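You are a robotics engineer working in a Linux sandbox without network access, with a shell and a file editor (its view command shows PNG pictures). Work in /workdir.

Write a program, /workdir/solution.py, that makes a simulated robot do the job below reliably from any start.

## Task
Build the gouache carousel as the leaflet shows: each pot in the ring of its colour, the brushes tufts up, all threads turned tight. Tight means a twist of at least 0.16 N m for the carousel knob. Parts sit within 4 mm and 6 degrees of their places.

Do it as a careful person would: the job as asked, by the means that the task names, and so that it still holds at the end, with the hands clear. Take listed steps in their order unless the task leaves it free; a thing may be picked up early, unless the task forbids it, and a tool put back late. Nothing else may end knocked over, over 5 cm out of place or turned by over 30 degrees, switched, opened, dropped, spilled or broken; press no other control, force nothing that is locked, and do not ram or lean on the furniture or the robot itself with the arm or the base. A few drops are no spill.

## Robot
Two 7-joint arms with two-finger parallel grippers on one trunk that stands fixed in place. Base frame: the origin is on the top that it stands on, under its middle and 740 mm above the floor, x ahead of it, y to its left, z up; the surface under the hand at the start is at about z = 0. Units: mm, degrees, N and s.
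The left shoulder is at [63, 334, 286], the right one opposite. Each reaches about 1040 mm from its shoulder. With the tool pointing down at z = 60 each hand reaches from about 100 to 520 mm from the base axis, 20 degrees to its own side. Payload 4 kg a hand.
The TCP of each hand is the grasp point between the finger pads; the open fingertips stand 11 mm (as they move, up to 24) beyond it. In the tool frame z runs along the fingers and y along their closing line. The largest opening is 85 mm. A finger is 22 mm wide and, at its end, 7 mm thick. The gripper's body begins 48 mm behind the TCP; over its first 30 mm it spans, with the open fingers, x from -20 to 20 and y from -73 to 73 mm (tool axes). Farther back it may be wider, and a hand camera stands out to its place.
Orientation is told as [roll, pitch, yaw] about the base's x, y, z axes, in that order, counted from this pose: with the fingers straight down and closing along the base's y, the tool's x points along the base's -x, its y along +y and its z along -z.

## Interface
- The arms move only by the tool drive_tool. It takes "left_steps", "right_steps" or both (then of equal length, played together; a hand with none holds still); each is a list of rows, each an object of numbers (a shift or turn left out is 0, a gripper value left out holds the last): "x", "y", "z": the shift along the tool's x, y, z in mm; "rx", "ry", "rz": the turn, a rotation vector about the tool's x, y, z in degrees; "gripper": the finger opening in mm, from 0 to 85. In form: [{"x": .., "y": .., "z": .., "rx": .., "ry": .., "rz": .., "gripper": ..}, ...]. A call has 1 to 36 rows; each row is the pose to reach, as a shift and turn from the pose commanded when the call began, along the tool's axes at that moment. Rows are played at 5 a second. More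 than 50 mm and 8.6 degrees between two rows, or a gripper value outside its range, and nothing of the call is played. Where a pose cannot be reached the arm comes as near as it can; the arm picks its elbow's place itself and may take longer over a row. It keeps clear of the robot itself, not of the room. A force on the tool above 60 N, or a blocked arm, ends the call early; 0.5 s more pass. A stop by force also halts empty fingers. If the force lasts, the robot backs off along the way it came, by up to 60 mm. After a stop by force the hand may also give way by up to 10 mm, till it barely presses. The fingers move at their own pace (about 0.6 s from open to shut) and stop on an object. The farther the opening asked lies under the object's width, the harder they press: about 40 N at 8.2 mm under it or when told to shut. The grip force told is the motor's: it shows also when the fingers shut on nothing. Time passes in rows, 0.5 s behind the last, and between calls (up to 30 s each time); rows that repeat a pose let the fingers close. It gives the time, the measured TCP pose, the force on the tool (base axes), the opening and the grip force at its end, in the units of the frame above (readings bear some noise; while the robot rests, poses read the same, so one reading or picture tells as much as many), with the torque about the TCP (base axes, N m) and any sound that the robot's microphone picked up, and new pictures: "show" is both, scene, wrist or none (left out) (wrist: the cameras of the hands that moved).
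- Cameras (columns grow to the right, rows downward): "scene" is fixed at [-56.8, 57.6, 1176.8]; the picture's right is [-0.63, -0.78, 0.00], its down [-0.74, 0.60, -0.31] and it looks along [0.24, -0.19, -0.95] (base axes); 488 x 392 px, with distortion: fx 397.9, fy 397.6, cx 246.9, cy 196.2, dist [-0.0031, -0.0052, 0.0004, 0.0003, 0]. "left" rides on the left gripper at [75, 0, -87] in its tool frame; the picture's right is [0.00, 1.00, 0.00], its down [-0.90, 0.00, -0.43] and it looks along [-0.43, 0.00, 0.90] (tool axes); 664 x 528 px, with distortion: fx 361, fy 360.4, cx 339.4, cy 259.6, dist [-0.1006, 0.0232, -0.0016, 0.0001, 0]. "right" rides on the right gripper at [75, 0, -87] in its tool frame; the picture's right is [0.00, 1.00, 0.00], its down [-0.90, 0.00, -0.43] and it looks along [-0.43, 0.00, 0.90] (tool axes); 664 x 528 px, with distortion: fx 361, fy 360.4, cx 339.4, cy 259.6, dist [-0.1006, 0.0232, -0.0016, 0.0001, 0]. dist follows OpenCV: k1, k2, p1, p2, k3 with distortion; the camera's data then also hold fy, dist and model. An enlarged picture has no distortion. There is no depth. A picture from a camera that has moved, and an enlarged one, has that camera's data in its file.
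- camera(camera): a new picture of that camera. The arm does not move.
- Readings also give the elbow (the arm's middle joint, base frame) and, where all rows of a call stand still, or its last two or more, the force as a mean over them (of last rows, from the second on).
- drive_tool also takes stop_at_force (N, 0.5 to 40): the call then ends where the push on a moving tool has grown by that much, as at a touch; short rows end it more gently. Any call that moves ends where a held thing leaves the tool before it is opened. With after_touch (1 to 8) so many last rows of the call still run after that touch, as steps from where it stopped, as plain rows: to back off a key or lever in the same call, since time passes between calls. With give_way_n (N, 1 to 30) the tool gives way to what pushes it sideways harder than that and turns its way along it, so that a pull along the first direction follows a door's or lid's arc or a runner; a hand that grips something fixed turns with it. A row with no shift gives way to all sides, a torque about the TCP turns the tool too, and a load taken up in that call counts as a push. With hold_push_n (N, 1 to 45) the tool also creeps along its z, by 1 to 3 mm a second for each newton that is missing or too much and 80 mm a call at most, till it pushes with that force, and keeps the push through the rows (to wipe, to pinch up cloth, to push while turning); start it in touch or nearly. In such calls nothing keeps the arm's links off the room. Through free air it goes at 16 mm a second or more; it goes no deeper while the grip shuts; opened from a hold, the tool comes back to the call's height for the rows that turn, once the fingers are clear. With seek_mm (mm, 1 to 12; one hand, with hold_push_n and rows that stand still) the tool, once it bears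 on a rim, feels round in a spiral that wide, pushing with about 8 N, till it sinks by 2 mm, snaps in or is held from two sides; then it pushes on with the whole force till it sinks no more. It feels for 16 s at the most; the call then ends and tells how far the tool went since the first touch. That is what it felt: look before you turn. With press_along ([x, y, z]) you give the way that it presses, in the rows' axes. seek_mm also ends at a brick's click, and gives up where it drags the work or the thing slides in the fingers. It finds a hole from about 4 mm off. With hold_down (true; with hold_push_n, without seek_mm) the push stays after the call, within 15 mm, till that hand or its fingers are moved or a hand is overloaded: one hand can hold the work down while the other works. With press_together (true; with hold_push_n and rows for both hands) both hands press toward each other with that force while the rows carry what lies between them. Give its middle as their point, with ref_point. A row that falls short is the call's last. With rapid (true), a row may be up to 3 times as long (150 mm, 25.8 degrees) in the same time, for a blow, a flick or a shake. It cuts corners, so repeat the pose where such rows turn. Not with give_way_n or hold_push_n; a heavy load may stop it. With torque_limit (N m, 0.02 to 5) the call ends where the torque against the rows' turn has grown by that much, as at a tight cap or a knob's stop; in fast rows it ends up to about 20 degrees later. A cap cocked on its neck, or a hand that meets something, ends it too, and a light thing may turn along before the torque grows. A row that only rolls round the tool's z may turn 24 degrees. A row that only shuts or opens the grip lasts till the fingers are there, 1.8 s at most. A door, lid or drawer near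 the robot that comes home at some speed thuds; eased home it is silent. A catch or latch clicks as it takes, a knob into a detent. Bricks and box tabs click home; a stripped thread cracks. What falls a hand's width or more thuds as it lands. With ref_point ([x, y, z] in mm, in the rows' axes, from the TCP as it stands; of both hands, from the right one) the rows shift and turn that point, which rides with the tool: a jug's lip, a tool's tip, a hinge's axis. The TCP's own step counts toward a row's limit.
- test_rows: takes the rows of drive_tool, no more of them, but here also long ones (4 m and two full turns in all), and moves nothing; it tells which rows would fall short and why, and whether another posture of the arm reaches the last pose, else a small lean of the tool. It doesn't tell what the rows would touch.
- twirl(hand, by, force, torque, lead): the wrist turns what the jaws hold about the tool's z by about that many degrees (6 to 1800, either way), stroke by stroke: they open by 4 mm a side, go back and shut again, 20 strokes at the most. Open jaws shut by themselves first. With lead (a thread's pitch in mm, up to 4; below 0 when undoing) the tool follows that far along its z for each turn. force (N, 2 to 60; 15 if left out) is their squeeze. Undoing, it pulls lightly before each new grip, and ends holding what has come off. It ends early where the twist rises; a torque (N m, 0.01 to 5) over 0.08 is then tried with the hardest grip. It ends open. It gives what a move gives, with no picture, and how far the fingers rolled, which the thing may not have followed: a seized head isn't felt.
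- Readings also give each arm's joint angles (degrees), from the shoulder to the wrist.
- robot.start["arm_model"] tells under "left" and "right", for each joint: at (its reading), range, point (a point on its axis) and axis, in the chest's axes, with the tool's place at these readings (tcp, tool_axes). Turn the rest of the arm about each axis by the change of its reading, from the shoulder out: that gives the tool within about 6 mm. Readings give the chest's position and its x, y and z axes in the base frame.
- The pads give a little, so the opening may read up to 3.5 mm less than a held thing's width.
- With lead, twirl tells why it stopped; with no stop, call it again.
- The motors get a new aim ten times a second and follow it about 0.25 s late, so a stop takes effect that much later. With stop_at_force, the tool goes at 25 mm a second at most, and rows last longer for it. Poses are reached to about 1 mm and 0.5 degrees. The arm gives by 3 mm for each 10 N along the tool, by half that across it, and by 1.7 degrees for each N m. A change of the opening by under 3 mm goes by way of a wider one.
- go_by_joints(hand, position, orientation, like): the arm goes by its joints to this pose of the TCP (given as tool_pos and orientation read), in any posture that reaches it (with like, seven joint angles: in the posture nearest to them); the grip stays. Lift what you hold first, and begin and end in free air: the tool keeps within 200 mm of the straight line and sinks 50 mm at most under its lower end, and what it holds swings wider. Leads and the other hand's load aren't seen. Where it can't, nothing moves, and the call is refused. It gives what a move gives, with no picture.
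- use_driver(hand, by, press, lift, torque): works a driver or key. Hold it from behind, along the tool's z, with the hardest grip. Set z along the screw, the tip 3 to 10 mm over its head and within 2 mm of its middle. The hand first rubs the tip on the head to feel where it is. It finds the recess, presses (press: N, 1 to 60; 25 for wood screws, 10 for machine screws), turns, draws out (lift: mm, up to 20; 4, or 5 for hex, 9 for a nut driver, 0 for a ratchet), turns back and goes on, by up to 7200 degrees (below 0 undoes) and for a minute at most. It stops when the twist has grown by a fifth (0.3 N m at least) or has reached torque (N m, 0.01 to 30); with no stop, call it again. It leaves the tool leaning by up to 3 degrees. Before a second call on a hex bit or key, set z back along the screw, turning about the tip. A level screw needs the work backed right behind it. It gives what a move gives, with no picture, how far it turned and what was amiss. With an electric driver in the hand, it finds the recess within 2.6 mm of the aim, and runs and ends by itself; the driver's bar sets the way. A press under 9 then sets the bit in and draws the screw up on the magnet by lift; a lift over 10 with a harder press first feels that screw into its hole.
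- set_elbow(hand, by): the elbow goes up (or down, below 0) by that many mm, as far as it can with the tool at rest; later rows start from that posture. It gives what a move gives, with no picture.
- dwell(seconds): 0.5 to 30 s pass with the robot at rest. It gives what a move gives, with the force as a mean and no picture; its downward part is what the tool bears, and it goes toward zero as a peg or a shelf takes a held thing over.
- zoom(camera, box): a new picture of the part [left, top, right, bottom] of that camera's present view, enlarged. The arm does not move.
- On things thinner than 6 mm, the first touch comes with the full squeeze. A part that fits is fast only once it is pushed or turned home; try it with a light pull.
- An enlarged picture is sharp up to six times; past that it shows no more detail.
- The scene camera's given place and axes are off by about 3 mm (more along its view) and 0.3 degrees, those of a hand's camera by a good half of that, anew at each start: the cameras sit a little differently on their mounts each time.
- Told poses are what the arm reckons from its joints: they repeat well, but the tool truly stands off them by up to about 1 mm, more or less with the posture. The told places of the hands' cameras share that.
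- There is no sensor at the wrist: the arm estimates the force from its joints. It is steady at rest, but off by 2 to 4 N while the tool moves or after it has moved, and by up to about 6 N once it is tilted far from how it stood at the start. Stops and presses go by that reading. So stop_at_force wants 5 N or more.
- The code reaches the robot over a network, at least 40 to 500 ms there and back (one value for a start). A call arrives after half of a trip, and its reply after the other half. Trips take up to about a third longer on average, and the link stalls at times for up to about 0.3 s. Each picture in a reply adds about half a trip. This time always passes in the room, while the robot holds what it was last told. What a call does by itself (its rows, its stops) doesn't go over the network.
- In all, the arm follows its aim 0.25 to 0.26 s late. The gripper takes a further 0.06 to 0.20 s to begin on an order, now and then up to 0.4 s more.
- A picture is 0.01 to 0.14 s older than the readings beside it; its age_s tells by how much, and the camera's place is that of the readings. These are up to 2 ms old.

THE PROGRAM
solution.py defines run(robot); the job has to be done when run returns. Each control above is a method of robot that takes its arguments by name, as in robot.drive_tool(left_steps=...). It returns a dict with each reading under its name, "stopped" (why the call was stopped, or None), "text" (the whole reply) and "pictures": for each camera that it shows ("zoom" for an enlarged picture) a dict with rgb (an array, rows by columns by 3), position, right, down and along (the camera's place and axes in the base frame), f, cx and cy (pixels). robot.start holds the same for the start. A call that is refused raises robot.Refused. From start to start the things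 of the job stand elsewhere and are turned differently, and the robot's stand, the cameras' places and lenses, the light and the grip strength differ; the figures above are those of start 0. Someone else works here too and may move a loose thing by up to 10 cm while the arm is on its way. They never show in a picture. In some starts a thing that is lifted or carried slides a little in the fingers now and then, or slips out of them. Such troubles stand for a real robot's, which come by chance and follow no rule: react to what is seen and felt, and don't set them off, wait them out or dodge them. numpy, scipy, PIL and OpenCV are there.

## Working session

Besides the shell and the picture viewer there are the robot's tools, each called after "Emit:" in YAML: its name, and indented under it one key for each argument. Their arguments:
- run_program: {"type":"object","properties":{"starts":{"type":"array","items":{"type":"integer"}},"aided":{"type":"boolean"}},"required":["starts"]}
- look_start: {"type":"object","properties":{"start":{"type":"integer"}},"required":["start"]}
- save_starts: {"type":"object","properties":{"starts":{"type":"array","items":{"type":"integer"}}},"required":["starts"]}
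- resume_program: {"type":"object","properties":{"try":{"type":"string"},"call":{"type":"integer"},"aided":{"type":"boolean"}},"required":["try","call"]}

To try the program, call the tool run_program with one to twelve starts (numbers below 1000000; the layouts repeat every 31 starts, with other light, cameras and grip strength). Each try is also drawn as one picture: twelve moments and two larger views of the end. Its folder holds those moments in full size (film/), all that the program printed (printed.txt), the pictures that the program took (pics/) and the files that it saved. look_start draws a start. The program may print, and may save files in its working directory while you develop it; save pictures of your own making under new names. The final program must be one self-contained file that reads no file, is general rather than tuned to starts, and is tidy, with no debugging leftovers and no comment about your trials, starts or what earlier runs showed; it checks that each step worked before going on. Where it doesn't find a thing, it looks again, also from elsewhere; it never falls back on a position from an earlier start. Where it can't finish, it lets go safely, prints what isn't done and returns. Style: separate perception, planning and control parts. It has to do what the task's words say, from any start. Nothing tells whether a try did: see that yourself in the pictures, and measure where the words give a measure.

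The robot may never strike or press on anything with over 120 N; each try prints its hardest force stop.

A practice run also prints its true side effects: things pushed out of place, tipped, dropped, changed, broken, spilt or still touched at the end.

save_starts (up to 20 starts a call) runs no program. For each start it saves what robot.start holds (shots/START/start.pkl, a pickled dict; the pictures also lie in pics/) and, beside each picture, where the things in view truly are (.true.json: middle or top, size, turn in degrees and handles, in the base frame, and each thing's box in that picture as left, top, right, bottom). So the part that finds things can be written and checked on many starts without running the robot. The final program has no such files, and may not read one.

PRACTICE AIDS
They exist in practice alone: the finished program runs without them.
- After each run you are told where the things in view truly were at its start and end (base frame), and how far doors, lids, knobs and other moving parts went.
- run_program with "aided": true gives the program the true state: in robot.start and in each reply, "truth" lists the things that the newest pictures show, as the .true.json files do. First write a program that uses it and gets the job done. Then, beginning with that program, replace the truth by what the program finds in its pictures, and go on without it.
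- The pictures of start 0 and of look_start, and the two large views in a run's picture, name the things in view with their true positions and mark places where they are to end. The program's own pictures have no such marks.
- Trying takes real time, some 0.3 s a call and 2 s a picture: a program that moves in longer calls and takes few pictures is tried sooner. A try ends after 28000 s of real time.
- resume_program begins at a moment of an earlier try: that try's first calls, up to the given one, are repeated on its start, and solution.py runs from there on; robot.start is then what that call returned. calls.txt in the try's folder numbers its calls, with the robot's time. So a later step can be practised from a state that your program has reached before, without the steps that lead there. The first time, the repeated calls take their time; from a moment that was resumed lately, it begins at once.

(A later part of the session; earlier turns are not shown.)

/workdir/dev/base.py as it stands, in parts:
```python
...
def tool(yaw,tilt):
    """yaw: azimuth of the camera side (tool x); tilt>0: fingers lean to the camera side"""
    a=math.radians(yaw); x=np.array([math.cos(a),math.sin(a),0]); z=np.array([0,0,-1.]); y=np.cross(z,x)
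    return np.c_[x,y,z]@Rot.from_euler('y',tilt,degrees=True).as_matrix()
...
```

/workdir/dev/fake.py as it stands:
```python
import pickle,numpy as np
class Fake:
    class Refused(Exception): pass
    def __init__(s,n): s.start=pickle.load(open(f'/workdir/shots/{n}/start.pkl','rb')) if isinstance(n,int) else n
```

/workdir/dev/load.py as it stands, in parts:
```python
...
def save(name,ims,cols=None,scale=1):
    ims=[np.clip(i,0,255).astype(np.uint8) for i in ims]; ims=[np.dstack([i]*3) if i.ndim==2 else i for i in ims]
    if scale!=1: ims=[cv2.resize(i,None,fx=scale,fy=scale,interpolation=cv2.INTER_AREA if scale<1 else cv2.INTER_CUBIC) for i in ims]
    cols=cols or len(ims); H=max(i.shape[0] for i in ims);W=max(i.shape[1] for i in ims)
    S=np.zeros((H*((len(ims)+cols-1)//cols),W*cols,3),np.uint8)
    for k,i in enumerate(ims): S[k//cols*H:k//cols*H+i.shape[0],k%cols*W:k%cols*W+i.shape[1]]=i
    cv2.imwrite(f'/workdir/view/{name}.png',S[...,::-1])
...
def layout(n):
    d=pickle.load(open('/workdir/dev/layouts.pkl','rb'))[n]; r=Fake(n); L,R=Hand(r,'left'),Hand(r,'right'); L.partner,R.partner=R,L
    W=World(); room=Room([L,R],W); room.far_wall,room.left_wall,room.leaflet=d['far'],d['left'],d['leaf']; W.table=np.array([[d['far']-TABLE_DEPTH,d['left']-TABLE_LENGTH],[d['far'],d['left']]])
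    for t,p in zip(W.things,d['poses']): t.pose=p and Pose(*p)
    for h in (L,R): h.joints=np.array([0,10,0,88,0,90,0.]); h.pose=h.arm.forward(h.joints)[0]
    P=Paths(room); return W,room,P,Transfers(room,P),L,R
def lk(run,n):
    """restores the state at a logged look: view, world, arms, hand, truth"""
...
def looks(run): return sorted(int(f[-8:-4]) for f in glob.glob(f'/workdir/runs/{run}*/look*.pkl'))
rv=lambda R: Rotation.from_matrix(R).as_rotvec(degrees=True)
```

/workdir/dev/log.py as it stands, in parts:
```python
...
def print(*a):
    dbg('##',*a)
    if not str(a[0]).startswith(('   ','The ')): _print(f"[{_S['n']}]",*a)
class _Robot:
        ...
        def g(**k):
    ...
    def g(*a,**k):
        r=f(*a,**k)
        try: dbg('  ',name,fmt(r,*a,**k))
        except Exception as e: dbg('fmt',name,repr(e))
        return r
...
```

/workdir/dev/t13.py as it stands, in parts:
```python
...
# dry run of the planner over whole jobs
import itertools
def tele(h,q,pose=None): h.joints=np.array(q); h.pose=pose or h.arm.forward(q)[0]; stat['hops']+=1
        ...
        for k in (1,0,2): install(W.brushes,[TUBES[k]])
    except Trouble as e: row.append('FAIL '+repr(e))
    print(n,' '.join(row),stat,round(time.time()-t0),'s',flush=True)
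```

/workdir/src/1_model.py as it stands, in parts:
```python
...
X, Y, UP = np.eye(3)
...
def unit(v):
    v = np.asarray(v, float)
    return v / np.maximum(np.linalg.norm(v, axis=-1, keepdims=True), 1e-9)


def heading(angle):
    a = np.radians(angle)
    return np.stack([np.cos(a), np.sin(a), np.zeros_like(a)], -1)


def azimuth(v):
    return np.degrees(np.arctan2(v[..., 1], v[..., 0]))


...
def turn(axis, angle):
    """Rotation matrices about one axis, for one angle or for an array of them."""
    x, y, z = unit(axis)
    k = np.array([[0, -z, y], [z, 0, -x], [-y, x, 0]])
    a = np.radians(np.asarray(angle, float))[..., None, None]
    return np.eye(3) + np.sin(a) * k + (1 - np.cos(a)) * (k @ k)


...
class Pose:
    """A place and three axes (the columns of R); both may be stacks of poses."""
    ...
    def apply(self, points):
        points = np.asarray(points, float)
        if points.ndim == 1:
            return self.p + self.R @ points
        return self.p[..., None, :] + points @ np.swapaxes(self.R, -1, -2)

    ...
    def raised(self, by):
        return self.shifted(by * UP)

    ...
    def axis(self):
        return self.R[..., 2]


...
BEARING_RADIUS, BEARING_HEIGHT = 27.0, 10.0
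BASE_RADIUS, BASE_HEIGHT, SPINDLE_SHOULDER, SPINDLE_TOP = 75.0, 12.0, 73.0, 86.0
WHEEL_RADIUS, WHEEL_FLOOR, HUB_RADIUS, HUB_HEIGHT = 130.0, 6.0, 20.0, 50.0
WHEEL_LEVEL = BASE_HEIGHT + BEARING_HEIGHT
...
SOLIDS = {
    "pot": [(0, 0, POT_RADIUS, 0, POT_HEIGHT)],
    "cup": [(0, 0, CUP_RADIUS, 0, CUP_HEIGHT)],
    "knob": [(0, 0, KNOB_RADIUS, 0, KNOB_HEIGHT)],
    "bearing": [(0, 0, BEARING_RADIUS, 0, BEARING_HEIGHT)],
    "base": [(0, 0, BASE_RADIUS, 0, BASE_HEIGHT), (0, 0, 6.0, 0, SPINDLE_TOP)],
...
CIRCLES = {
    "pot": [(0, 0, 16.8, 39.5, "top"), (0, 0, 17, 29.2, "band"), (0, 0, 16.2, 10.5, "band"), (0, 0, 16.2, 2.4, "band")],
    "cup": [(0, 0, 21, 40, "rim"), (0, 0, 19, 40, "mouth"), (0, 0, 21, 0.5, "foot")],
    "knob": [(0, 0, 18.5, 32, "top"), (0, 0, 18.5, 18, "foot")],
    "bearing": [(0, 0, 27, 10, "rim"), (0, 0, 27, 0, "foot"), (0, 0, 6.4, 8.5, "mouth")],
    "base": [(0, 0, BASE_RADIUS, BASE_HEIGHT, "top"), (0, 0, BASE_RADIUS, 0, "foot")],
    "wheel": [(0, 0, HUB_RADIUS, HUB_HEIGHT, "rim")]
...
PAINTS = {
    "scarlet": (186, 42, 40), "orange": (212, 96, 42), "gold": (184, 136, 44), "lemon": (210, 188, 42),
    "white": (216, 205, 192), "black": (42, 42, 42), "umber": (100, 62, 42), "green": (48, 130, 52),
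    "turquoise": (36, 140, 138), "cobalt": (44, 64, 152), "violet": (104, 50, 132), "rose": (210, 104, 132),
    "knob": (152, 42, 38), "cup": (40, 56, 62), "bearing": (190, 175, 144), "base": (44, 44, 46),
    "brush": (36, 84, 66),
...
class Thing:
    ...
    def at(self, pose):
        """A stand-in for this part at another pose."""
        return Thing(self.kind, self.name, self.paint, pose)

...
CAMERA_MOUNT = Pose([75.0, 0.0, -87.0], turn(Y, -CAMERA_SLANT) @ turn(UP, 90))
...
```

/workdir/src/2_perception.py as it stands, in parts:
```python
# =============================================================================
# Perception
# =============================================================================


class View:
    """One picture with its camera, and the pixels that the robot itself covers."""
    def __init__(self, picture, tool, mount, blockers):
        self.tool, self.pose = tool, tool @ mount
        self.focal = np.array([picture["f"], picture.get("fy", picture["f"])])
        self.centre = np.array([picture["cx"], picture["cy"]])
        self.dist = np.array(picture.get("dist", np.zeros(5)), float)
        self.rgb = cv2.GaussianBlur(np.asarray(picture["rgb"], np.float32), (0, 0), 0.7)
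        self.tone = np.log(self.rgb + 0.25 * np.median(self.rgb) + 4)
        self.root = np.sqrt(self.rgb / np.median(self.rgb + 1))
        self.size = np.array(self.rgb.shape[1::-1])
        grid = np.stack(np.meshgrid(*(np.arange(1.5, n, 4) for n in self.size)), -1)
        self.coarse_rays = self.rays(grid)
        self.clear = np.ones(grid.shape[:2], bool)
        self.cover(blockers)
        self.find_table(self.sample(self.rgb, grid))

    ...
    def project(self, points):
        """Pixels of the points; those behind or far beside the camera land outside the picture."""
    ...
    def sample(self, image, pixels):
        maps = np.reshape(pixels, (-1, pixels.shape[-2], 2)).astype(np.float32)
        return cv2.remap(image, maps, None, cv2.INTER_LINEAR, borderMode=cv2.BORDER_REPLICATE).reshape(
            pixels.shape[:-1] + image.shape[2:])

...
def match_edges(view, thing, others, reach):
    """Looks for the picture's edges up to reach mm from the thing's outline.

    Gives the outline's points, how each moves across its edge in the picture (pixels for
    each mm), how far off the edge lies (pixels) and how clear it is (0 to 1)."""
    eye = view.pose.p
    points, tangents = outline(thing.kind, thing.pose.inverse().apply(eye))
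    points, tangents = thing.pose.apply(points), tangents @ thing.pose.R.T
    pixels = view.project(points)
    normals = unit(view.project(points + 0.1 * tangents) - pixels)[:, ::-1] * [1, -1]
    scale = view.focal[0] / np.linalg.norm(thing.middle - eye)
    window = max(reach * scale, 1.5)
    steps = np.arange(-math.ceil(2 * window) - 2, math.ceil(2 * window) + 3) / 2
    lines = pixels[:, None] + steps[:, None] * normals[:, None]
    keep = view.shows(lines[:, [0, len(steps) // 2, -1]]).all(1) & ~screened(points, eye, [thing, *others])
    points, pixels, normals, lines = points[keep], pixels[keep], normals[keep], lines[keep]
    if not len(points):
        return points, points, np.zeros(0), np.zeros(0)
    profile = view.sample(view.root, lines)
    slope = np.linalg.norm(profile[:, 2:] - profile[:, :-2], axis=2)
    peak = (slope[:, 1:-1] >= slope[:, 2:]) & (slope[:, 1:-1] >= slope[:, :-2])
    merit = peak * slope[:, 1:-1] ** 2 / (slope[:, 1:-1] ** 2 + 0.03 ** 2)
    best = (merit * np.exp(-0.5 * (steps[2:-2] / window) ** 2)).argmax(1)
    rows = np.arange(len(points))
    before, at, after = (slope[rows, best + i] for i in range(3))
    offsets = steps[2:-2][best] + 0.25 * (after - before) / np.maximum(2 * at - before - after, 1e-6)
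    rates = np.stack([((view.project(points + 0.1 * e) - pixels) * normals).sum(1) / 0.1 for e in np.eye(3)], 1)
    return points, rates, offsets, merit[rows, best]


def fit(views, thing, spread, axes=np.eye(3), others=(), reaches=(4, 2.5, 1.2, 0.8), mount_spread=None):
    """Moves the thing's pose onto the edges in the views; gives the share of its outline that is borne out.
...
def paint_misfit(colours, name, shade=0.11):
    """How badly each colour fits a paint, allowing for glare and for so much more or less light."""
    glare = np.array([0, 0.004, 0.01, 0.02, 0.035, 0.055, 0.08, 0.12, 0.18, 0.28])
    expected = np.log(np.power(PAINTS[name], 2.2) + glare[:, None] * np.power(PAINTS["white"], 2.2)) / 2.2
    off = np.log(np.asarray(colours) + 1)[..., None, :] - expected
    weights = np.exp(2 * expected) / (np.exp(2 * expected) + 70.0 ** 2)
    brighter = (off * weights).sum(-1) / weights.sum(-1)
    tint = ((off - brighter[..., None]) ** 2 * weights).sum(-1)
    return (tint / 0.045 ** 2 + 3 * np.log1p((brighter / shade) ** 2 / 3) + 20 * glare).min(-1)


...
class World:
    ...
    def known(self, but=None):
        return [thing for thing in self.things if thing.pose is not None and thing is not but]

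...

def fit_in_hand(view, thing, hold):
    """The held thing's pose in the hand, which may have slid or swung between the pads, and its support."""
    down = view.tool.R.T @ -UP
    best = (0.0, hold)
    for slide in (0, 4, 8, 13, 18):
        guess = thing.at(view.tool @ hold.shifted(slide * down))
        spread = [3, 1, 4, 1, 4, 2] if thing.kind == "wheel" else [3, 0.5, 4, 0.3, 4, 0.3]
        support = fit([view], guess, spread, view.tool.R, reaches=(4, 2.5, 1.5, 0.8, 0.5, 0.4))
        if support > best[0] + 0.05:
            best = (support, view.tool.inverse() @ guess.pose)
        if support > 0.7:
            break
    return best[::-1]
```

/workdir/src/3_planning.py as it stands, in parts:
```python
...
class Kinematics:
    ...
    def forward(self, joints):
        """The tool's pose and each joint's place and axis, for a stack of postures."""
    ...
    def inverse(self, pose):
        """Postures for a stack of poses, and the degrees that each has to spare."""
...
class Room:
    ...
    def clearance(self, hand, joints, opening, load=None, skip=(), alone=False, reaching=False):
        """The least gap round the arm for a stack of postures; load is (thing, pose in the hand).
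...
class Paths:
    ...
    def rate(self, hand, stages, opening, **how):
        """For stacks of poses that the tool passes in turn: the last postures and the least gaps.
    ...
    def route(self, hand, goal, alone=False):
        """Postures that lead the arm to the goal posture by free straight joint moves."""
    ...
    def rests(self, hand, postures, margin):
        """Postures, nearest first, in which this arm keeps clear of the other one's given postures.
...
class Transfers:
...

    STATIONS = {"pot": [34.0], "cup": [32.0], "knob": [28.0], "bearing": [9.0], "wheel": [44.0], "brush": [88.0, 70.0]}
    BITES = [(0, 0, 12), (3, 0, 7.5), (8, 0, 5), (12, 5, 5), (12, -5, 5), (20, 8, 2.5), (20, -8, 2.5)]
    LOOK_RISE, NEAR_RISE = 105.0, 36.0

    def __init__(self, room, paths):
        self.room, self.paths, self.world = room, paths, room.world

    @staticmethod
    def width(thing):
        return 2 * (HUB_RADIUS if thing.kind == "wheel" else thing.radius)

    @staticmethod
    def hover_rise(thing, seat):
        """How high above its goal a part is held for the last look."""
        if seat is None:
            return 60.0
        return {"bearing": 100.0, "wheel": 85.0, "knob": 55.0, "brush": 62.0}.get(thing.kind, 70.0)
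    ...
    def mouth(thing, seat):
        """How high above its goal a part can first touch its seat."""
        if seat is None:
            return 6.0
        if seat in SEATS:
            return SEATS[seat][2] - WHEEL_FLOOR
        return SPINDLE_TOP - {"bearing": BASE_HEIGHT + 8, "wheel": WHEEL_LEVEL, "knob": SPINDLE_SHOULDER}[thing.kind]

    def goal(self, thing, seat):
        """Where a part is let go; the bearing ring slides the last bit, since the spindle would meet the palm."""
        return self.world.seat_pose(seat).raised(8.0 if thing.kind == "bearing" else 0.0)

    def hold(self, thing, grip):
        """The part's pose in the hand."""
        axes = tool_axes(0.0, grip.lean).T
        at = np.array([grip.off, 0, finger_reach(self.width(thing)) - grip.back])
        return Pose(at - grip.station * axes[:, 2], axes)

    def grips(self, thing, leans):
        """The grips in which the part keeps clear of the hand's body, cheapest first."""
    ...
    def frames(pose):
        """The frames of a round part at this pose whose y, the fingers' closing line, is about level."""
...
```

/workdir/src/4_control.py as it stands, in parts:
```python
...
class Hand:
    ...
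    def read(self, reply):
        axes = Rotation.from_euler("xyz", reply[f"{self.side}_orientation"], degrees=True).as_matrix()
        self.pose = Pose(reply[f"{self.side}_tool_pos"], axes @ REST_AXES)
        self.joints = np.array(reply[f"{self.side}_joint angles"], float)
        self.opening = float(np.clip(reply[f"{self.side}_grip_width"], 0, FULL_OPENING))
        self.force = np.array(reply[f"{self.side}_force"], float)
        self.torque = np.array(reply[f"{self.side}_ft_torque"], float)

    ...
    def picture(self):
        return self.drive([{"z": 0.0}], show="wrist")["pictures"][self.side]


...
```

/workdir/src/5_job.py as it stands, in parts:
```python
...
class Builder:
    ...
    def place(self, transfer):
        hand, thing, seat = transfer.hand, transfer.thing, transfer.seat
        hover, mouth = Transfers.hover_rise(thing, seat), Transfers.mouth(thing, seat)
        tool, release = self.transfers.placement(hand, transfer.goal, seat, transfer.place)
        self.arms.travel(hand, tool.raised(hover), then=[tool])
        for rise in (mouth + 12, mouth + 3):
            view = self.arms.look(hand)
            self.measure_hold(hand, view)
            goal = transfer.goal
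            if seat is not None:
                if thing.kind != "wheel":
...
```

View /workdir/view/x.png

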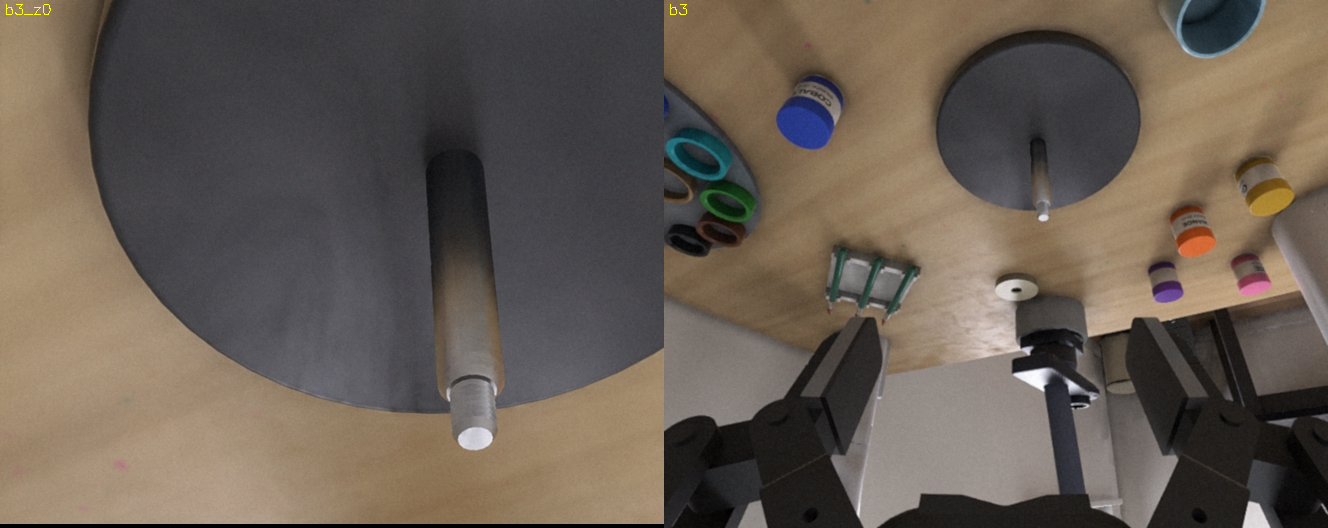

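```bash
cd /workdir && cat > dev/t16.py <<'EOF'
exec(open('/workdir/dev/load.py').read())
cases=[('011_start4',[24,26,29,31],[(70,0)]),('011_start4',[35,37,40,42],[(51,0),(61,1)]),('011_start12',looks('011_start12')[9:13],[(50,0),(61,1)]),('011_start12',looks('011_start12')[13:17],[])]
def lk2(run,n,g):
    r=lk(run,n); v=r[0]; im=cv2.GaussianBlur((v.raw.astype(np.float32)/np.median(v.rgb+1))**g,(0,0),.7); v.root=im*0.5/g; return r
for g_ in (0.5,1,1.6,2.2):
  for R_,z_ in ((75,12),(75,13),(74.8,13)):
    CIRCLES['base']=[(0,0,R_,z_,'top'),(0,0,R_,0,'foot')]; SOLIDS['base'][0]=(0,0,R_,0,z_); row=[]
    for run,ns,hs in cases:
        L=[lk2(run,n,g_) for n in ns]; vs=[l[0] for l in L]; W=L[0][1]; g=W.base
        s=fit(vs,g,[6,6,0,0,0,0],others=W.known(but=g),reaches=(6,4,2.5,1.2,.8,.6),mount_spread=[1.5,1.5,3,.25,.25,.25]); M=vs[0].tool.inverse()@vs[0].pose
        res=[]
        for v in vs:
            P,r,o,c=match_edges(v,g,[],.6); out=unit((P-g.pose.p)*[1,1,0]); res.append(np.median(o/(r*out).sum(1)))
        e=[]
        for n,k in hs:
            v,W2,A,h,tr=lk2(run,n,g_); v.pose=v.tool@M
            if k==0: e.append((fit_in_hand(v,*h.load)[0].p-h.load[1].p)[[0,2]])
            else: b=W2.bearing; fit([v],b,[2,2,4,0,0,0],others=[W2.base]); e.append(b.pose.p[2])
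        row.append(f"m{(CAMERA_MOUNT.inverse()@M).p[2]:.1f} hi-lo {(res[0]+res[3]-res[1]-res[2])/2:.2f} "+' '.join(str(np.round(x,1)) for x in e))
    print(g_,R_,z_,' | '.join(row))
EOF
python3 dev/t16.py
```

```text
0.5 75 12 m-3.8 hi-lo -0.15 [ 0.8 -1.3] | m0.9 hi-lo -0.11 [ 0.5 -1.5] 16.8 | m-2.6 hi-lo -0.09 [ 0.5 -1.6] 17.2 | m-2.4 hi-lo -0.09 
0.5 75 13 m-4.7 hi-lo -0.13 [ 0.8 -2.3] | m0.0 hi-lo -0.12 [ 0.5 -2.5] 17.8 | m-3.4 hi-lo -0.08 [ 0.4 -2.4] 18.2 | m-3.3 hi-lo -0.10 
0.5 74.8 13 m-4.1 hi-lo -0.04 [ 0.6 -1.7] | m0.7 hi-lo -0.03 [ 0.2 -1.8] 17.2 | m-2.8 hi-lo 0.00 [ 0.2 -1.9] 17.7 | m-2.6 hi-lo -0.01 
1 75 12 m-3.7 hi-lo -0.11 [ 0.8 -1.1] | m1.1 hi-lo -0.08 [ 0.4 -1.2] 16.1 | m-2.3 hi-lo -0.03 [ 0.4 -1.3] 16.3 | m-2.3 hi-lo -0.07 
1 75 13 m-4.6 hi-lo -0.11 [ 0.8 -2.1] | m0.2 hi-lo -0.08 [ 0.4 -2.2] 17.1 | m-3.2 hi-lo -0.03 [ 0.3 -2.2] 17.2 | m-3.2 hi-lo -0.08 
1 74.8 13 m-3.9 hi-lo -0.02 [ 0.5 -1.5] | m0.8 hi-lo -0.00 [ 0.1 -1.7] 16.5 | m-2.6 hi-lo 0.05 [ 0.1 -1.7] 16.8 | m-2.5 hi-lo 0.01 
1.6 75 12 m-3.4 hi-lo -0.05 [ 0.7 -0.8] | m1.3 hi-lo -0.02 [ 0.3 -1. ] 15.3 | m-2.0 hi-lo 0.03 [ 0.3 -1.1] 15.2 | m-2.1 hi-lo -0.05 
1.6 75 13 m-4.3 hi-lo -0.06 [ 0.7 -1.8] | m0.4 hi-lo -0.02 [ 0.3 -2. ] 16.2 | m-2.9 hi-lo 0.02 [ 0.2 -2. ] 16.1 | m-3.0 hi-lo -0.04 
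1.6 74.8 13 m-3.7 hi-lo 0.04 [ 0.4 -1.2] | m1.1 hi-lo 0.06 [ 0.  -1.4] 15.7 | m-2.3 hi-lo 0.11 [ 0.  -1.5] 15.6 | m-2.4 hi-lo 0.04 
2.2 75 12 m-3.2 hi-lo 0.01 [ 0.6 -0.6] | m1.6 hi-lo 0.02 [ 0.2 -0.7] 14.5 | m-1.7 hi-lo 0.11 [ 0.1 -0.7] 14.2 | m-1.9 hi-lo -0.01 
2.2 75 13 m-4.1 hi-lo -0.01 [ 0.6 -1.5] | m0.7 hi-lo 0.03 [ 0.1 -1.6] 15.5 | m-2.6 hi-lo 0.11 [ 0.1 -1.7] 15.1 | m-2.8 hi-lo -0.00 
2.2 74.8 13 m-3.4 hi-lo 0.08 [ 0.4 -0.9] | m1.3 hi-lo 0.12 [-0.1 -1.1] 14.9 | m-2.0 hi-lo 0.18 [-0.1 -1.2] 14.5 | m-2.2 hi-lo 0.08 
```

```bash
cd /workdir && python3 - <<'EOF'
p='/workdir/src/2_perception.py'; s=open(p).read()
s=s.replace('''        self.root = np.sqrt(self.rgb / np.median(self.rgb + 1))
''','''        self.linear = cv2.GaussianBlur((np.float32(picture["rgb"]) / np.median(self.rgb + 1)) ** GAMMA, (0, 0), 0.7)
''')
s=s.replace('''    profile = view.sample(view.root, lines)
    slope = np.linalg.norm(profile[:, 2:] - profile[:, :-2], axis=2)
    peak = (slope[:, 1:-1] >= slope[:, 2:]) & (slope[:, 1:-1] >= slope[:, :-2])
    merit = peak * slope[:, 1:-1] ** 2 / (slope[:, 1:-1] ** 2 + 0.03 ** 2)
''','''    profile = view.sample(view.linear, lines)
    slope, contrast = (np.linalg.norm(a[:, 2:] - a[:, :-2], axis=2) for a in (profile, profile ** (0.5 / GAMMA)))
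    peak = (slope[:, 1:-1] >= slope[:, 2:]) & (slope[:, 1:-1] >= slope[:, :-2])
    merit = peak * contrast[:, 1:-1] ** 2 / (contrast[:, 1:-1] ** 2 + 0.03 ** 2)
''')
s=s.replace("np.maximum(2 * at - before - after, 1e-6)","np.maximum(2 * at - before - after, abs(after - before) + 1e-9)")
s=s.replace('''# =============================================================================


class View:''','''# =============================================================================

GAMMA = 2.2


class View:''')
s=s.replace("/ 2.2\n","/ GAMMA\n").replace("np.power(PAINTS[name], 2.2)","np.power(PAINTS[name], GAMMA)").replace('np.power(PAINTS["white"], 2.2)','np.power(PAINTS["white"], GAMMA)')
a=s.index('def fit_in_hand')
s=s[:a]+'''def fit_in_hand(view, thing, hold):
    """The held thing's pose in the hand, which may have slid or turned between the pads, and its support."""
    held = view.tool @ hold
    spins = (0, 3, -3, 6, -6, 10, -10, 14, -14) if thing.kind == "wheel" else (0,)
    spread = [3, 1, 4, 1, 4, 3] if thing.kind == "wheel" else [3, 0.5, 4, 0.3, 4, 0.3]
    best = (0.0, hold)
    for slide, spin in itertools.product((0, 4, 8, 13, 18), spins):
        guess = thing.at(Pose(held.p - slide * UP, held.R @ turn(UP, spin)))
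        support = fit([view], guess, spread, view.tool.R, reaches=(4, 2.5, 1.5, 0.8, 0.5, 0.4))
        if support > best[0] + 0.05:
            best = (support, view.tool.inverse() @ guess.pose)
        if support > 0.7:
            break
    return best[::-1]
'''
open(p,'w').write(s)
p='/workdir/src/1_model.py'; s=open(p).read()
s=s.replace('"base": [(0, 0, BASE_RADIUS, BASE_HEIGHT, "top"), (0, 0, BASE_RADIUS, 0, "foot")]','"base": [(0, 0, 74.8, 12, "top"), (0, 0, 74.8, 0, "foot")]')
s=s.replace("75.0, 12.0, 73.0, 86.0","75.0, 14.0, 74.0, 86.0")
open(p,'w').write(s)
EOF
cat > dev/t17.py <<'EOF'
exec(open('/workdir/dev/load.py').read())
cases=[('011_start4',[24,26,29,31],[(70,0)]),('011_start4',[35,37,40,42],[(51,0),(61,1)]),('011_start12',looks('011_start12')[9:13],[(50,0),(61,1),(70,0)]),('011_start12',looks('011_start12')[13:17],[])]
ims=[]
for run,ns,hs in cases:
    L=[lk(run,n) for n in ns]; vs=[l[0] for l in L]; W=L[0][1]; g=W.base
    s=fit(vs,g,[6,6,0,0,0,0],others=W.known(but=g),reaches=(6,4,2.5,1.2,.8,.6),mount_spread=[1.5,1.5,3,.25,.25,.25]); M=vs[0].tool.inverse()@vs[0].pose
    print('sup',s,(CAMERA_MOUNT.inverse()@M).p)
    for v in vs[1:2]:
        sc=8; c=v.project(g.pose.p+75*UP).astype(int); im=cv2.resize(v.raw[c[1]-25:c[1]+35,c[0]-20:c[0]+20],None,fx=sc,fy=sc,interpolation=cv2.INTER_CUBIC)
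        for r,z in ((3.2,86),(6,74)):
            for q in (v.project(g.pose.p+z*UP+r*heading(np.arange(0,360,15.)))-c+[20.5,25.5])*sc: cv2.circle(im,tuple(q.astype(int)),1,(255,0,0),-1)
        ims.append(im)
    for n,k in hs:
        v,W2,A,h,tr=lk(run,n); v.pose=v.tool@M
        if k==0: t0=time.time(); H,s=fit_in_hand(v,*h.load); print('  ',h.load[0].kind,round(s,2),H.p-h.load[1].p,rv(H.R@h.load[1].R.T),round(time.time()-t0,2))
        else: b=W2.bearing; s=fit([v],b,[2,2,4,0,0,0],others=[W2.base]); print('  ',s,b.pose.p-g.pose.p)
save('x',ims)
EOF
python3 dev/t17.py
```

```text
sup 0.9065514 [-0.73  0.71 -2.49]
   wheel 0.88 [0.35 0.22 0.09] [ 0.06 -0.05  0.25] 0.06
sup 0.9476563 [0.55 0.08 2.17]
   bearing 0.61 [-0.06 -0.1  -0.17] [-0.01  0.13 -0.  ] 0.04
   0.8264615 [ 0.18 -0.45 14.01]
sup 0.91023904 [-0.76  1.82 -1.12]
   bearing 0.77 [-0.   -0.19 -0.31] [-0.02  0.14  0.01] 0.01
   0.8769472 [-0.68  0.31 13.7 ]
   wheel 0.83 [-0.42 -0.12  0.06] [-0.09  0.02 -3.23] 0.14
sup 0.96253306 [-0.49 -0.45 -1.29]
```

View /workdir/view/x.png

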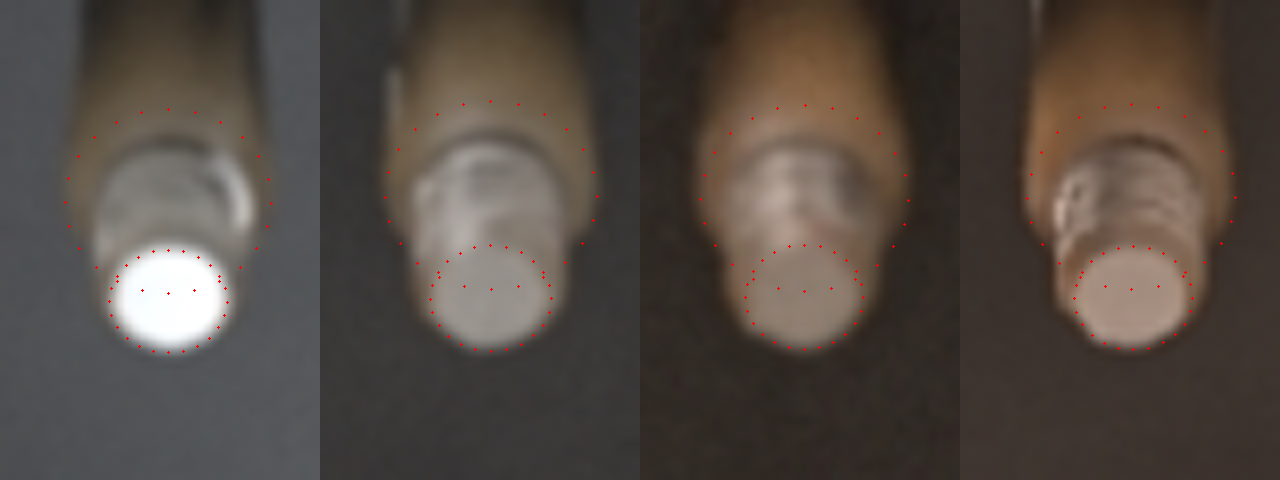

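```bash
cd /workdir && python3 - <<'EOF'
p='/workdir/src/3_planning.py'; s=open(p).read()
s=s.replace('''        return SPINDLE_TOP - {"bearing": BASE_HEIGHT + 8, "wheel": WHEEL_LEVEL, "knob": SPINDLE_SHOULDER}[thing.kind]''','''        return SPINDLE_TOP - self.goal(thing, seat).p[2]''')
s=s.replace('''    @staticmethod
    def mouth(thing, seat):''','''    def mouth(self, thing, seat):''')
s=s.replace('raised(8.0 if thing.kind == "bearing"','raised(6.0 if thing.kind == "bearing"')
open(p,'w').write(s)
p='/workdir/src/5_job.py'; s=open(p).read()
s=s.replace("Transfers.mouth(thing, seat)","self.transfers.mouth(thing, seat)")
open(p,'w').write(s)
s=open('dev/t13.py').read()
s=s.replace("    except Trouble as e: row.append('FAIL '+repr(e))","    except Trouble as e:\n        row.append('FAIL '+repr(e))\n        if DEBUG: DEBUG(e)")
s=s.replace("import itertools","DEBUG=globals().get('DEBUG')")
open('dev/t13.py','w').write(s)
EOF
cat > dev/t18.py <<'EOF'
def DEBUG(e):
    tb=e.__traceback__
    while tb.tb_next: tb=tb.tb_next
    f=tb.tb_frame.f_locals
    if 'postures' in f:
        o=f['other']; print('base',W.base.pose.p,'walls',room.far_wall,room.left_wall,'other',o.joints,o.pose.p,'postures',np.array(f['postures']),f['hand'].arm.forward(np.array(f['postures']))[0].p)
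        for m in (60,30,15):
            r=P.rests(o,f['postures'],m); print(m,r if r is None else np.array(r))
            for q in r or []:
                try: P.route(o,q)
                except NoWay as x: print(x,room.clearance(o,o.joints[None],o.opening))
    else: print({k:(v.pose.p if isinstance(v,Thing) and v.pose else v.p if isinstance(v,Pose) else '') for k,v in f.items()},'base',W.base.pose.p,room.leaflet)
exec(open('/workdir/dev/t13.py').read())
EOF
(OMP_NUM_THREADS=1 timeout 500 python3 dev/t18.py 3 10 18 > /tmp/a.txt 2>&1 &  OMP_NUM_THREADS=1 timeout 500 python3 dev/t18.py 21 26 29 > /tmp/b.txt 2>&1; wait); cat /tmp/a.txt /tmp/b.txt | cut -c1-330
```

```text
{'self': '', 'thing': array([  27.38, -419.48,    0.  ]), 'goal': array([ 375.48, -216.47,   30.  ]), 'seat': '', 'start': array([  27.38, -419.48,    0.  ]), 'spot': '', 'rest': array([235., 150.,   0.]), 'first': ''} base [ 283.68 -163.47    0.  ] (np.float64(485.0), np.float64(-517.5), np.float64(-62.5))
3 bea:l23 tur*:l5 cob*:l3 umb*:l1 gre*:r10/12 whe:l11 yaw-0 kno:r4 cup:r11 cup:r15/12 sca:r24/24 ora:r9 gol:r17/12 lem:r8 tur:l10 cob:l6 vio:r24/24 FAIL NoWay('there is no way to move the rose pot') {'hops': 58} 12 s
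base [335.93 -12.86   0.  ] walls 745.0 585.0 other [ -0.     2.73   0.   100.38   0.    66.88  -0.04] [440.05 328.84 330.05] postures [[  74.02   62.79   -0.     34.06   -9.91   89.95   34.75]
 [  79.1    46.28   -0.     57.34   49.9    82.32 -103.46]
 [  95.02   47.71   -0.     89.06   62.98  113.14 -142.34]
 [  94.86   65.6    -0.     87.21   58.22  105.14 -157.12]
 [  94.86   73.27   -0.     83.52   57.37  103.02 -160.59]] [[186.57 310.29 138.  ]
 [403.3  218.33 300.65]
 [280.92  39.71 339.85]
 [282.27  39.96 179.97]
 [282.27  39.95 117.99]]
60 []
30 []
15 []
10 bea:l24/12 cup*:r5 cob*:l2 umb*:l3 whe:l14 yaw-0 kno:l3 cup:l5 cup:l12 sca:l8 ora:r9 gol:l8 lem:l7 tur:r8 cob:r7 vio:r44/24 ros:l16 whi:r16/12 bla:l10 umb:l6 gre:r9 bru:l48/65 bru:l51/65 FAIL NoWay('the left arm cannot make way') {'hops': 88} 12 s
{'self': '', 'hand': '', 'goal': array([170.5, 500. ,   4.2]), 'seat': '', 'near': array([254.5 , 500.  ,  27.59]), 'thing': '', 'hold': array([-78.66,  -0.  ,  37.62]), 'now': array([170.5, 500. ,   4.2]), 'hover': '', 'tools': array([], shape=(0, 3), dtype=float64), 'costs': '', 'releases': ''} base [335.24  83.28   0.  ] (np.
18 bea:l26/12 cup*:l2 bla*:r6 FAIL NoWay('there is no room to put the brush down') {'hops': 20} 2 s
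base [334.24  35.15   0.  ] walls 745.0 640.0 other [ 15.     2.74   0.   100.36  -0.    66.9   -0.03] [426.8  230.63 330.04] postures [[53.1  21.18 -0.   83.32  0.   75.5  96.93]
 [94.1  35.23 -0.   86.54  0.   58.23 35.98]
 [93.92 37.12 -0.   88.33  0.   54.55 36.11]
 [93.92 46.8  -0.   92.92  0.   40.28 36.11]] [[332.98  36.11 289.99]
 [ 22.13 178.74 154.51]
 [ 23.75 178.88 129.52]
 [ 23.76 178.88  24.52]]
60 []
30 []
15 None
21 FAIL NoWay('the left arm cannot make way') {'hops': 11} 1 s
base [335.93 187.39   0.  ] walls 745.0 790.0 other [-15.     2.74   0.   100.35  -0.01  66.89  -0.02] [427.15 427.1  329.96] postures [[ 69.9   54.66  -0.    48.96   0.01  76.39   0.12]
 [ 86.84  28.34  -0.   100.23   0.01  51.43   3.18]
 [ 86.84  39.05  -0.   105.93   0.01  35.03   3.18]] [[281.37 279.65 145.55]
 [ 83.03 114.72 150.57]
 [ 83.03 114.71  45.58]]
60 []
30 []
15 None
26 bea:r35/12 kno*:r4 cup*:r3 lem*:r1 vio*:l2 whe:l5 yaw0 kno:l3 cup:l5 cup:r8 sca:r6 ora:r7 gol:r8 lem:r9 tur:r9 cob:r7 vio:l7 ros:l11 whi:r7 FAIL NoWay('the left arm cannot make way') {'hops': 61} 5 s
base [335.42 184.99   0.  ] walls 740.0 780.0 other [ 12.69  13.78   0.   127.84  -0.72  50.37  -2.17] [284.8  276.37 145.36] postures [[ 89.78  32.27  -0.    93.01  -0.    54.73 -19.79]
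 [ 89.93  26.5   -0.    84.44  -0.    69.07 -19.94]
 [ 72.08  46.67  -0.    65.68  -0.    67.66  -2.09]
 [ 72.08  51.32  -0.    70.07  -0.    58.62  -2.09]] [[ 60.58 151.49 150.63]
 [ 59.32 151.57 240.66]
 [242.44 238.46 145.63]
 [242.44 238.47  75.62]]
60 []
30 []
15 [[ -0.     2.74   0.   100.38   0.01  66.88   0.  ]
 [-15.     2.74   0.   100.38   0.01  66.88   0.  ]
 [-15.   -12.63  -0.   113.94   0.01  68.69   0.  ]
 [-30.     2.74   0.   100.38   0.01  66.88   0.  ]]
29 bea:l23 gol*:l3 ros*:l1 whe:l21 yaw0 kno:l7 cup:l6 cup:r13 sca:r7 ora:r6 gol:l9 lem:l9 tur:l8 cob:l6 vio:l5 ros:l10 whi:l16/12 FAIL NoWay('the left arm cannot make way') {'hops': 57} 5 s
```

```bash
cd /workdir && cat > dev/t19.py <<'EOF'
exec(open('/workdir/dev/load.py').read())
for n in (1,3,4,7,10,12,15,18,21,26,29):
    W,room,P,T,L,R=layout(n)
    print(n,[(np.linalg.norm((b.pose.apply(np.linspace(0,179,30)[:,None]*UP)-W.base.pose.p)[:,:2],axis=1)[[0,14,-1]].round()) for b in W.brushes if np.linalg.norm((b.pose.apply(np.linspace(0,179,30)[:,None]*UP)-W.base.pose.p)[:,:2],axis=1).min()<170])
W,room,P,T,L,R=layout(3); t=W.pots[7]; print(R.arm.limits.T)
for g in T.grips(t,[0,12,24,36,48,60,72,84,90,-24,-36,-48,-60,-72]):
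    tools=T.frames(t.pose)@T.hold(t,g).inverse(); out=[]
    for rises in ((0,36),(0,36,70,105)):
        q,gap=P.rate(R,[tools.raised(r) for r in rises],42,skip=(t,),alone=True,reaching=True); out.append((gap.max().round(1),azimuth(tools.axis[gap.argmax()]).round()))
    if g.off==0 and g.back==12 or g.lean>60: print(g.lean,g.off,g.back,out,R.arm.inverse(tools)[1].max().round())
print([(u.name,u.pose.p.round()) for u in W.known() if np.linalg.norm(u.pose.p-t.pose.p)<200])
import json
for n in range(31):
    th={}
    for f in glob.glob(f'/workdir/shots/{n}/pics/*.true.json'):
        for x in json.load(open(f))['things']: th[tuple(x['centre'])]=x['name']
    st=pickle.load(open(f'/workdir/shots/{n}/start.pkl','rb'))
    r=[(round(np.hypot(c[0]-63,abs(c[1])-334)),round(float(azimuth(np.array([c[0]-63,abs(c[1])-334])))),nm.split()[1]) for c,nm in th.items() if np.hypot(c[0]-63,abs(c[1])-334)<135]
    if r: print(n,r)
EOF
python3 dev/t19.py
```

```text
1 [array([165., 217., 292.])]
3 []
4 []
7 []
10 []
12 []
15 []
18 [array([158., 219., 298.]), array([129., 199., 284.])]
21 []
26 []
29 []
[[-175. -126. -175.    2. -175. -117. -175.]
 [ 175.  126.  175.  145.  175.  117.  175.]]
0 0 12 [(np.float64(-inf), np.float64(0.0)), (np.float64(-inf), np.float64(0.0))] -27.0
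12 0 12 [(np.float64(-inf), np.float64(0.0)), (np.float64(-inf), np.float64(0.0))] -13.0
-24 0 12 [(np.float64(-inf), np.float64(180.0)), (np.float64(-inf), np.float64(180.0))] -3.0
24 0 12 [(np.float64(-inf), np.float64(0.0)), (np.float64(-inf), np.float64(0.0))] -6.0
-36 0 12 [(np.float64(20.9), np.float64(50.0)), (np.float64(20.9), np.float64(50.0))] 7.0
36 0 12 [(np.float64(-inf), np.float64(0.0)), (np.float64(-inf), np.float64(0.0))] -3.0
-48 0 12 [(np.float64(20.8), np.float64(50.0)), (np.float64(20.8), np.float64(50.0))] 17.0
48 0 12 [(np.float64(-inf), np.float64(0.0)), (np.float64(-inf), np.float64(0.0))] 0.0
-60 0 12 [(np.float64(-5.2), np.float64(150.0)), (np.float64(-5.2), np.float64(150.0))] 26.0
60 0 12 [(np.float64(-inf), np.float64(0.0)), (np.float64(-inf), np.float64(0.0))] 3.0
-72 0 12 [(np.float64(-33.0), np.float64(170.0)), (np.float64(-33.0), np.float64(170.0))] 34.0
72 0 12 [(np.float64(-inf), np.float64(0.0)), (np.float64(-inf), np.float64(0.0))] 2.0
72 0 7.5 [(np.float64(-inf), np.float64(0.0)), (np.float64(-inf), np.float64(0.0))] 1.0
84 0 12 [(np.float64(-inf), np.float64(0.0)), (np.float64(-inf), np.float64(0.0))] -1.0
72 0 5 [(np.float64(-inf), np.float64(0.0)), (np.float64(-inf), np.float64(0.0))] 0.0
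84 0 7.5 [(np.float64(-inf), np.float64(0.0)), (np.float64(-inf), np.float64(0.0))] -2.0
90 0 12 [(np.float64(-inf), np.float64(0.0)), (np.float64(-inf), np.float64(0.0))] -2.0
72 -5 5 [(np.float64(-inf), np.float64(0.0)), (np.float64(-inf), np.float64(0.0))] 0.0
72 5 5 [(np.float64(-inf), np.float64(0.0)), (np.float64(-inf), np.float64(0.0))] 0.0
90 0 7.5 [(np.float64(-inf), np.float64(0.0)), (np.float64(-inf), np.float64(0.0))] -2.0
84 0 5 [(np.float64(-inf), np.float64(0.0)), (np.float64(-inf), np.float64(0.0))] -2.0
90 0 5 [(np.float64(-inf), np.float64(0.0)), (np.float64(-inf), np.float64(0.0))] -2.0
84 -5 5 [(np.float64(-inf), np.float64(0.0)), (np.float64(-inf), np.float64(0.0))] -2.0
84 5 5 [(np.float64(-inf), np.float64(0.0)), (np.float64(-inf), np.float64(0.0))] -2.0
72 -8 2.5 [(np.float64(-inf), np.float64(0.0)), (np.float64(-inf), np.float64(0.0))] -0.0
72 8 2.5 [(np.float64(-inf), np.float64(0.0)), (np.float64(-inf), np.float64(0.0))] -0.0
90 -5 5 [(np.float64(-inf), np.float64(0.0)), (np.float64(-inf), np.float64(0.0))] -2.0
90 5 5 [(np.float64(-inf), np.float64(0.0)), (np.float64(-inf), np.float64(0.0))] -2.0
84 -8 2.5 [(np.float64(-inf), np.float64(0.0)), (np.float64(-inf), np.float64(0.0))] -2.0
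84 8 2.5 [(np.float64(-inf), np.float64(0.0)), (np.float64(-inf), np.float64(0.0))] -2.0
90 -8 2.5 [(np.float64(-inf), np.float64(0.0)), (np.float64(-inf), np.float64(0.0))] -3.0
90 8 2.5 [(np.float64(-inf), np.float64(0.0)), (np.float64(-inf), np.float64(0.0))] -2.0
[('scarlet pot', array([ 158., -415.,    0.])), ('violet pot', array([  90., -472.,    0.])), ('rose pot', array([  27., -419.,    0.])), ('white pot', array([ 149., -300.,    0.]))]
0 [(121, -35, 'gold'), (96, -126, 'rose')]
1 [(122, 38, 'green')]
2 [(120, -90, 'turquoise'), (109, 55, 'cup')]
3 [(125, 41, 'scarlet'), (91, -20, 'white')]
4 [(100, -22, 'turquoise')]
5 [(130, 19, 'orange'), (122, 20, 'brush')]
6 [(125, 12, 'brush')]
7 [(124, -46, 'ring'), (131, -87, 'black')]
10 [(119, -11, 'brush')]
12 [(98, -46, 'gold'), (113, -111, 'scarlet')]
13 [(105, 4, 'lemon')]
14 [(107, -110, 'ring'), (125, 9, 'cobalt')]
15 [(110, 16, 'brush')]
17 [(115, -97, 'umber')]
18 [(129, -29, 'brush')]
19 [(128, 33, 'gold'), (128, -56, 'scarlet')]
20 [(94, -61, 'white')]
23 [(122, -90, 'ring')]
25 [(106, -62, 'rose')]
26 [(106, -7, 'ring')]
```

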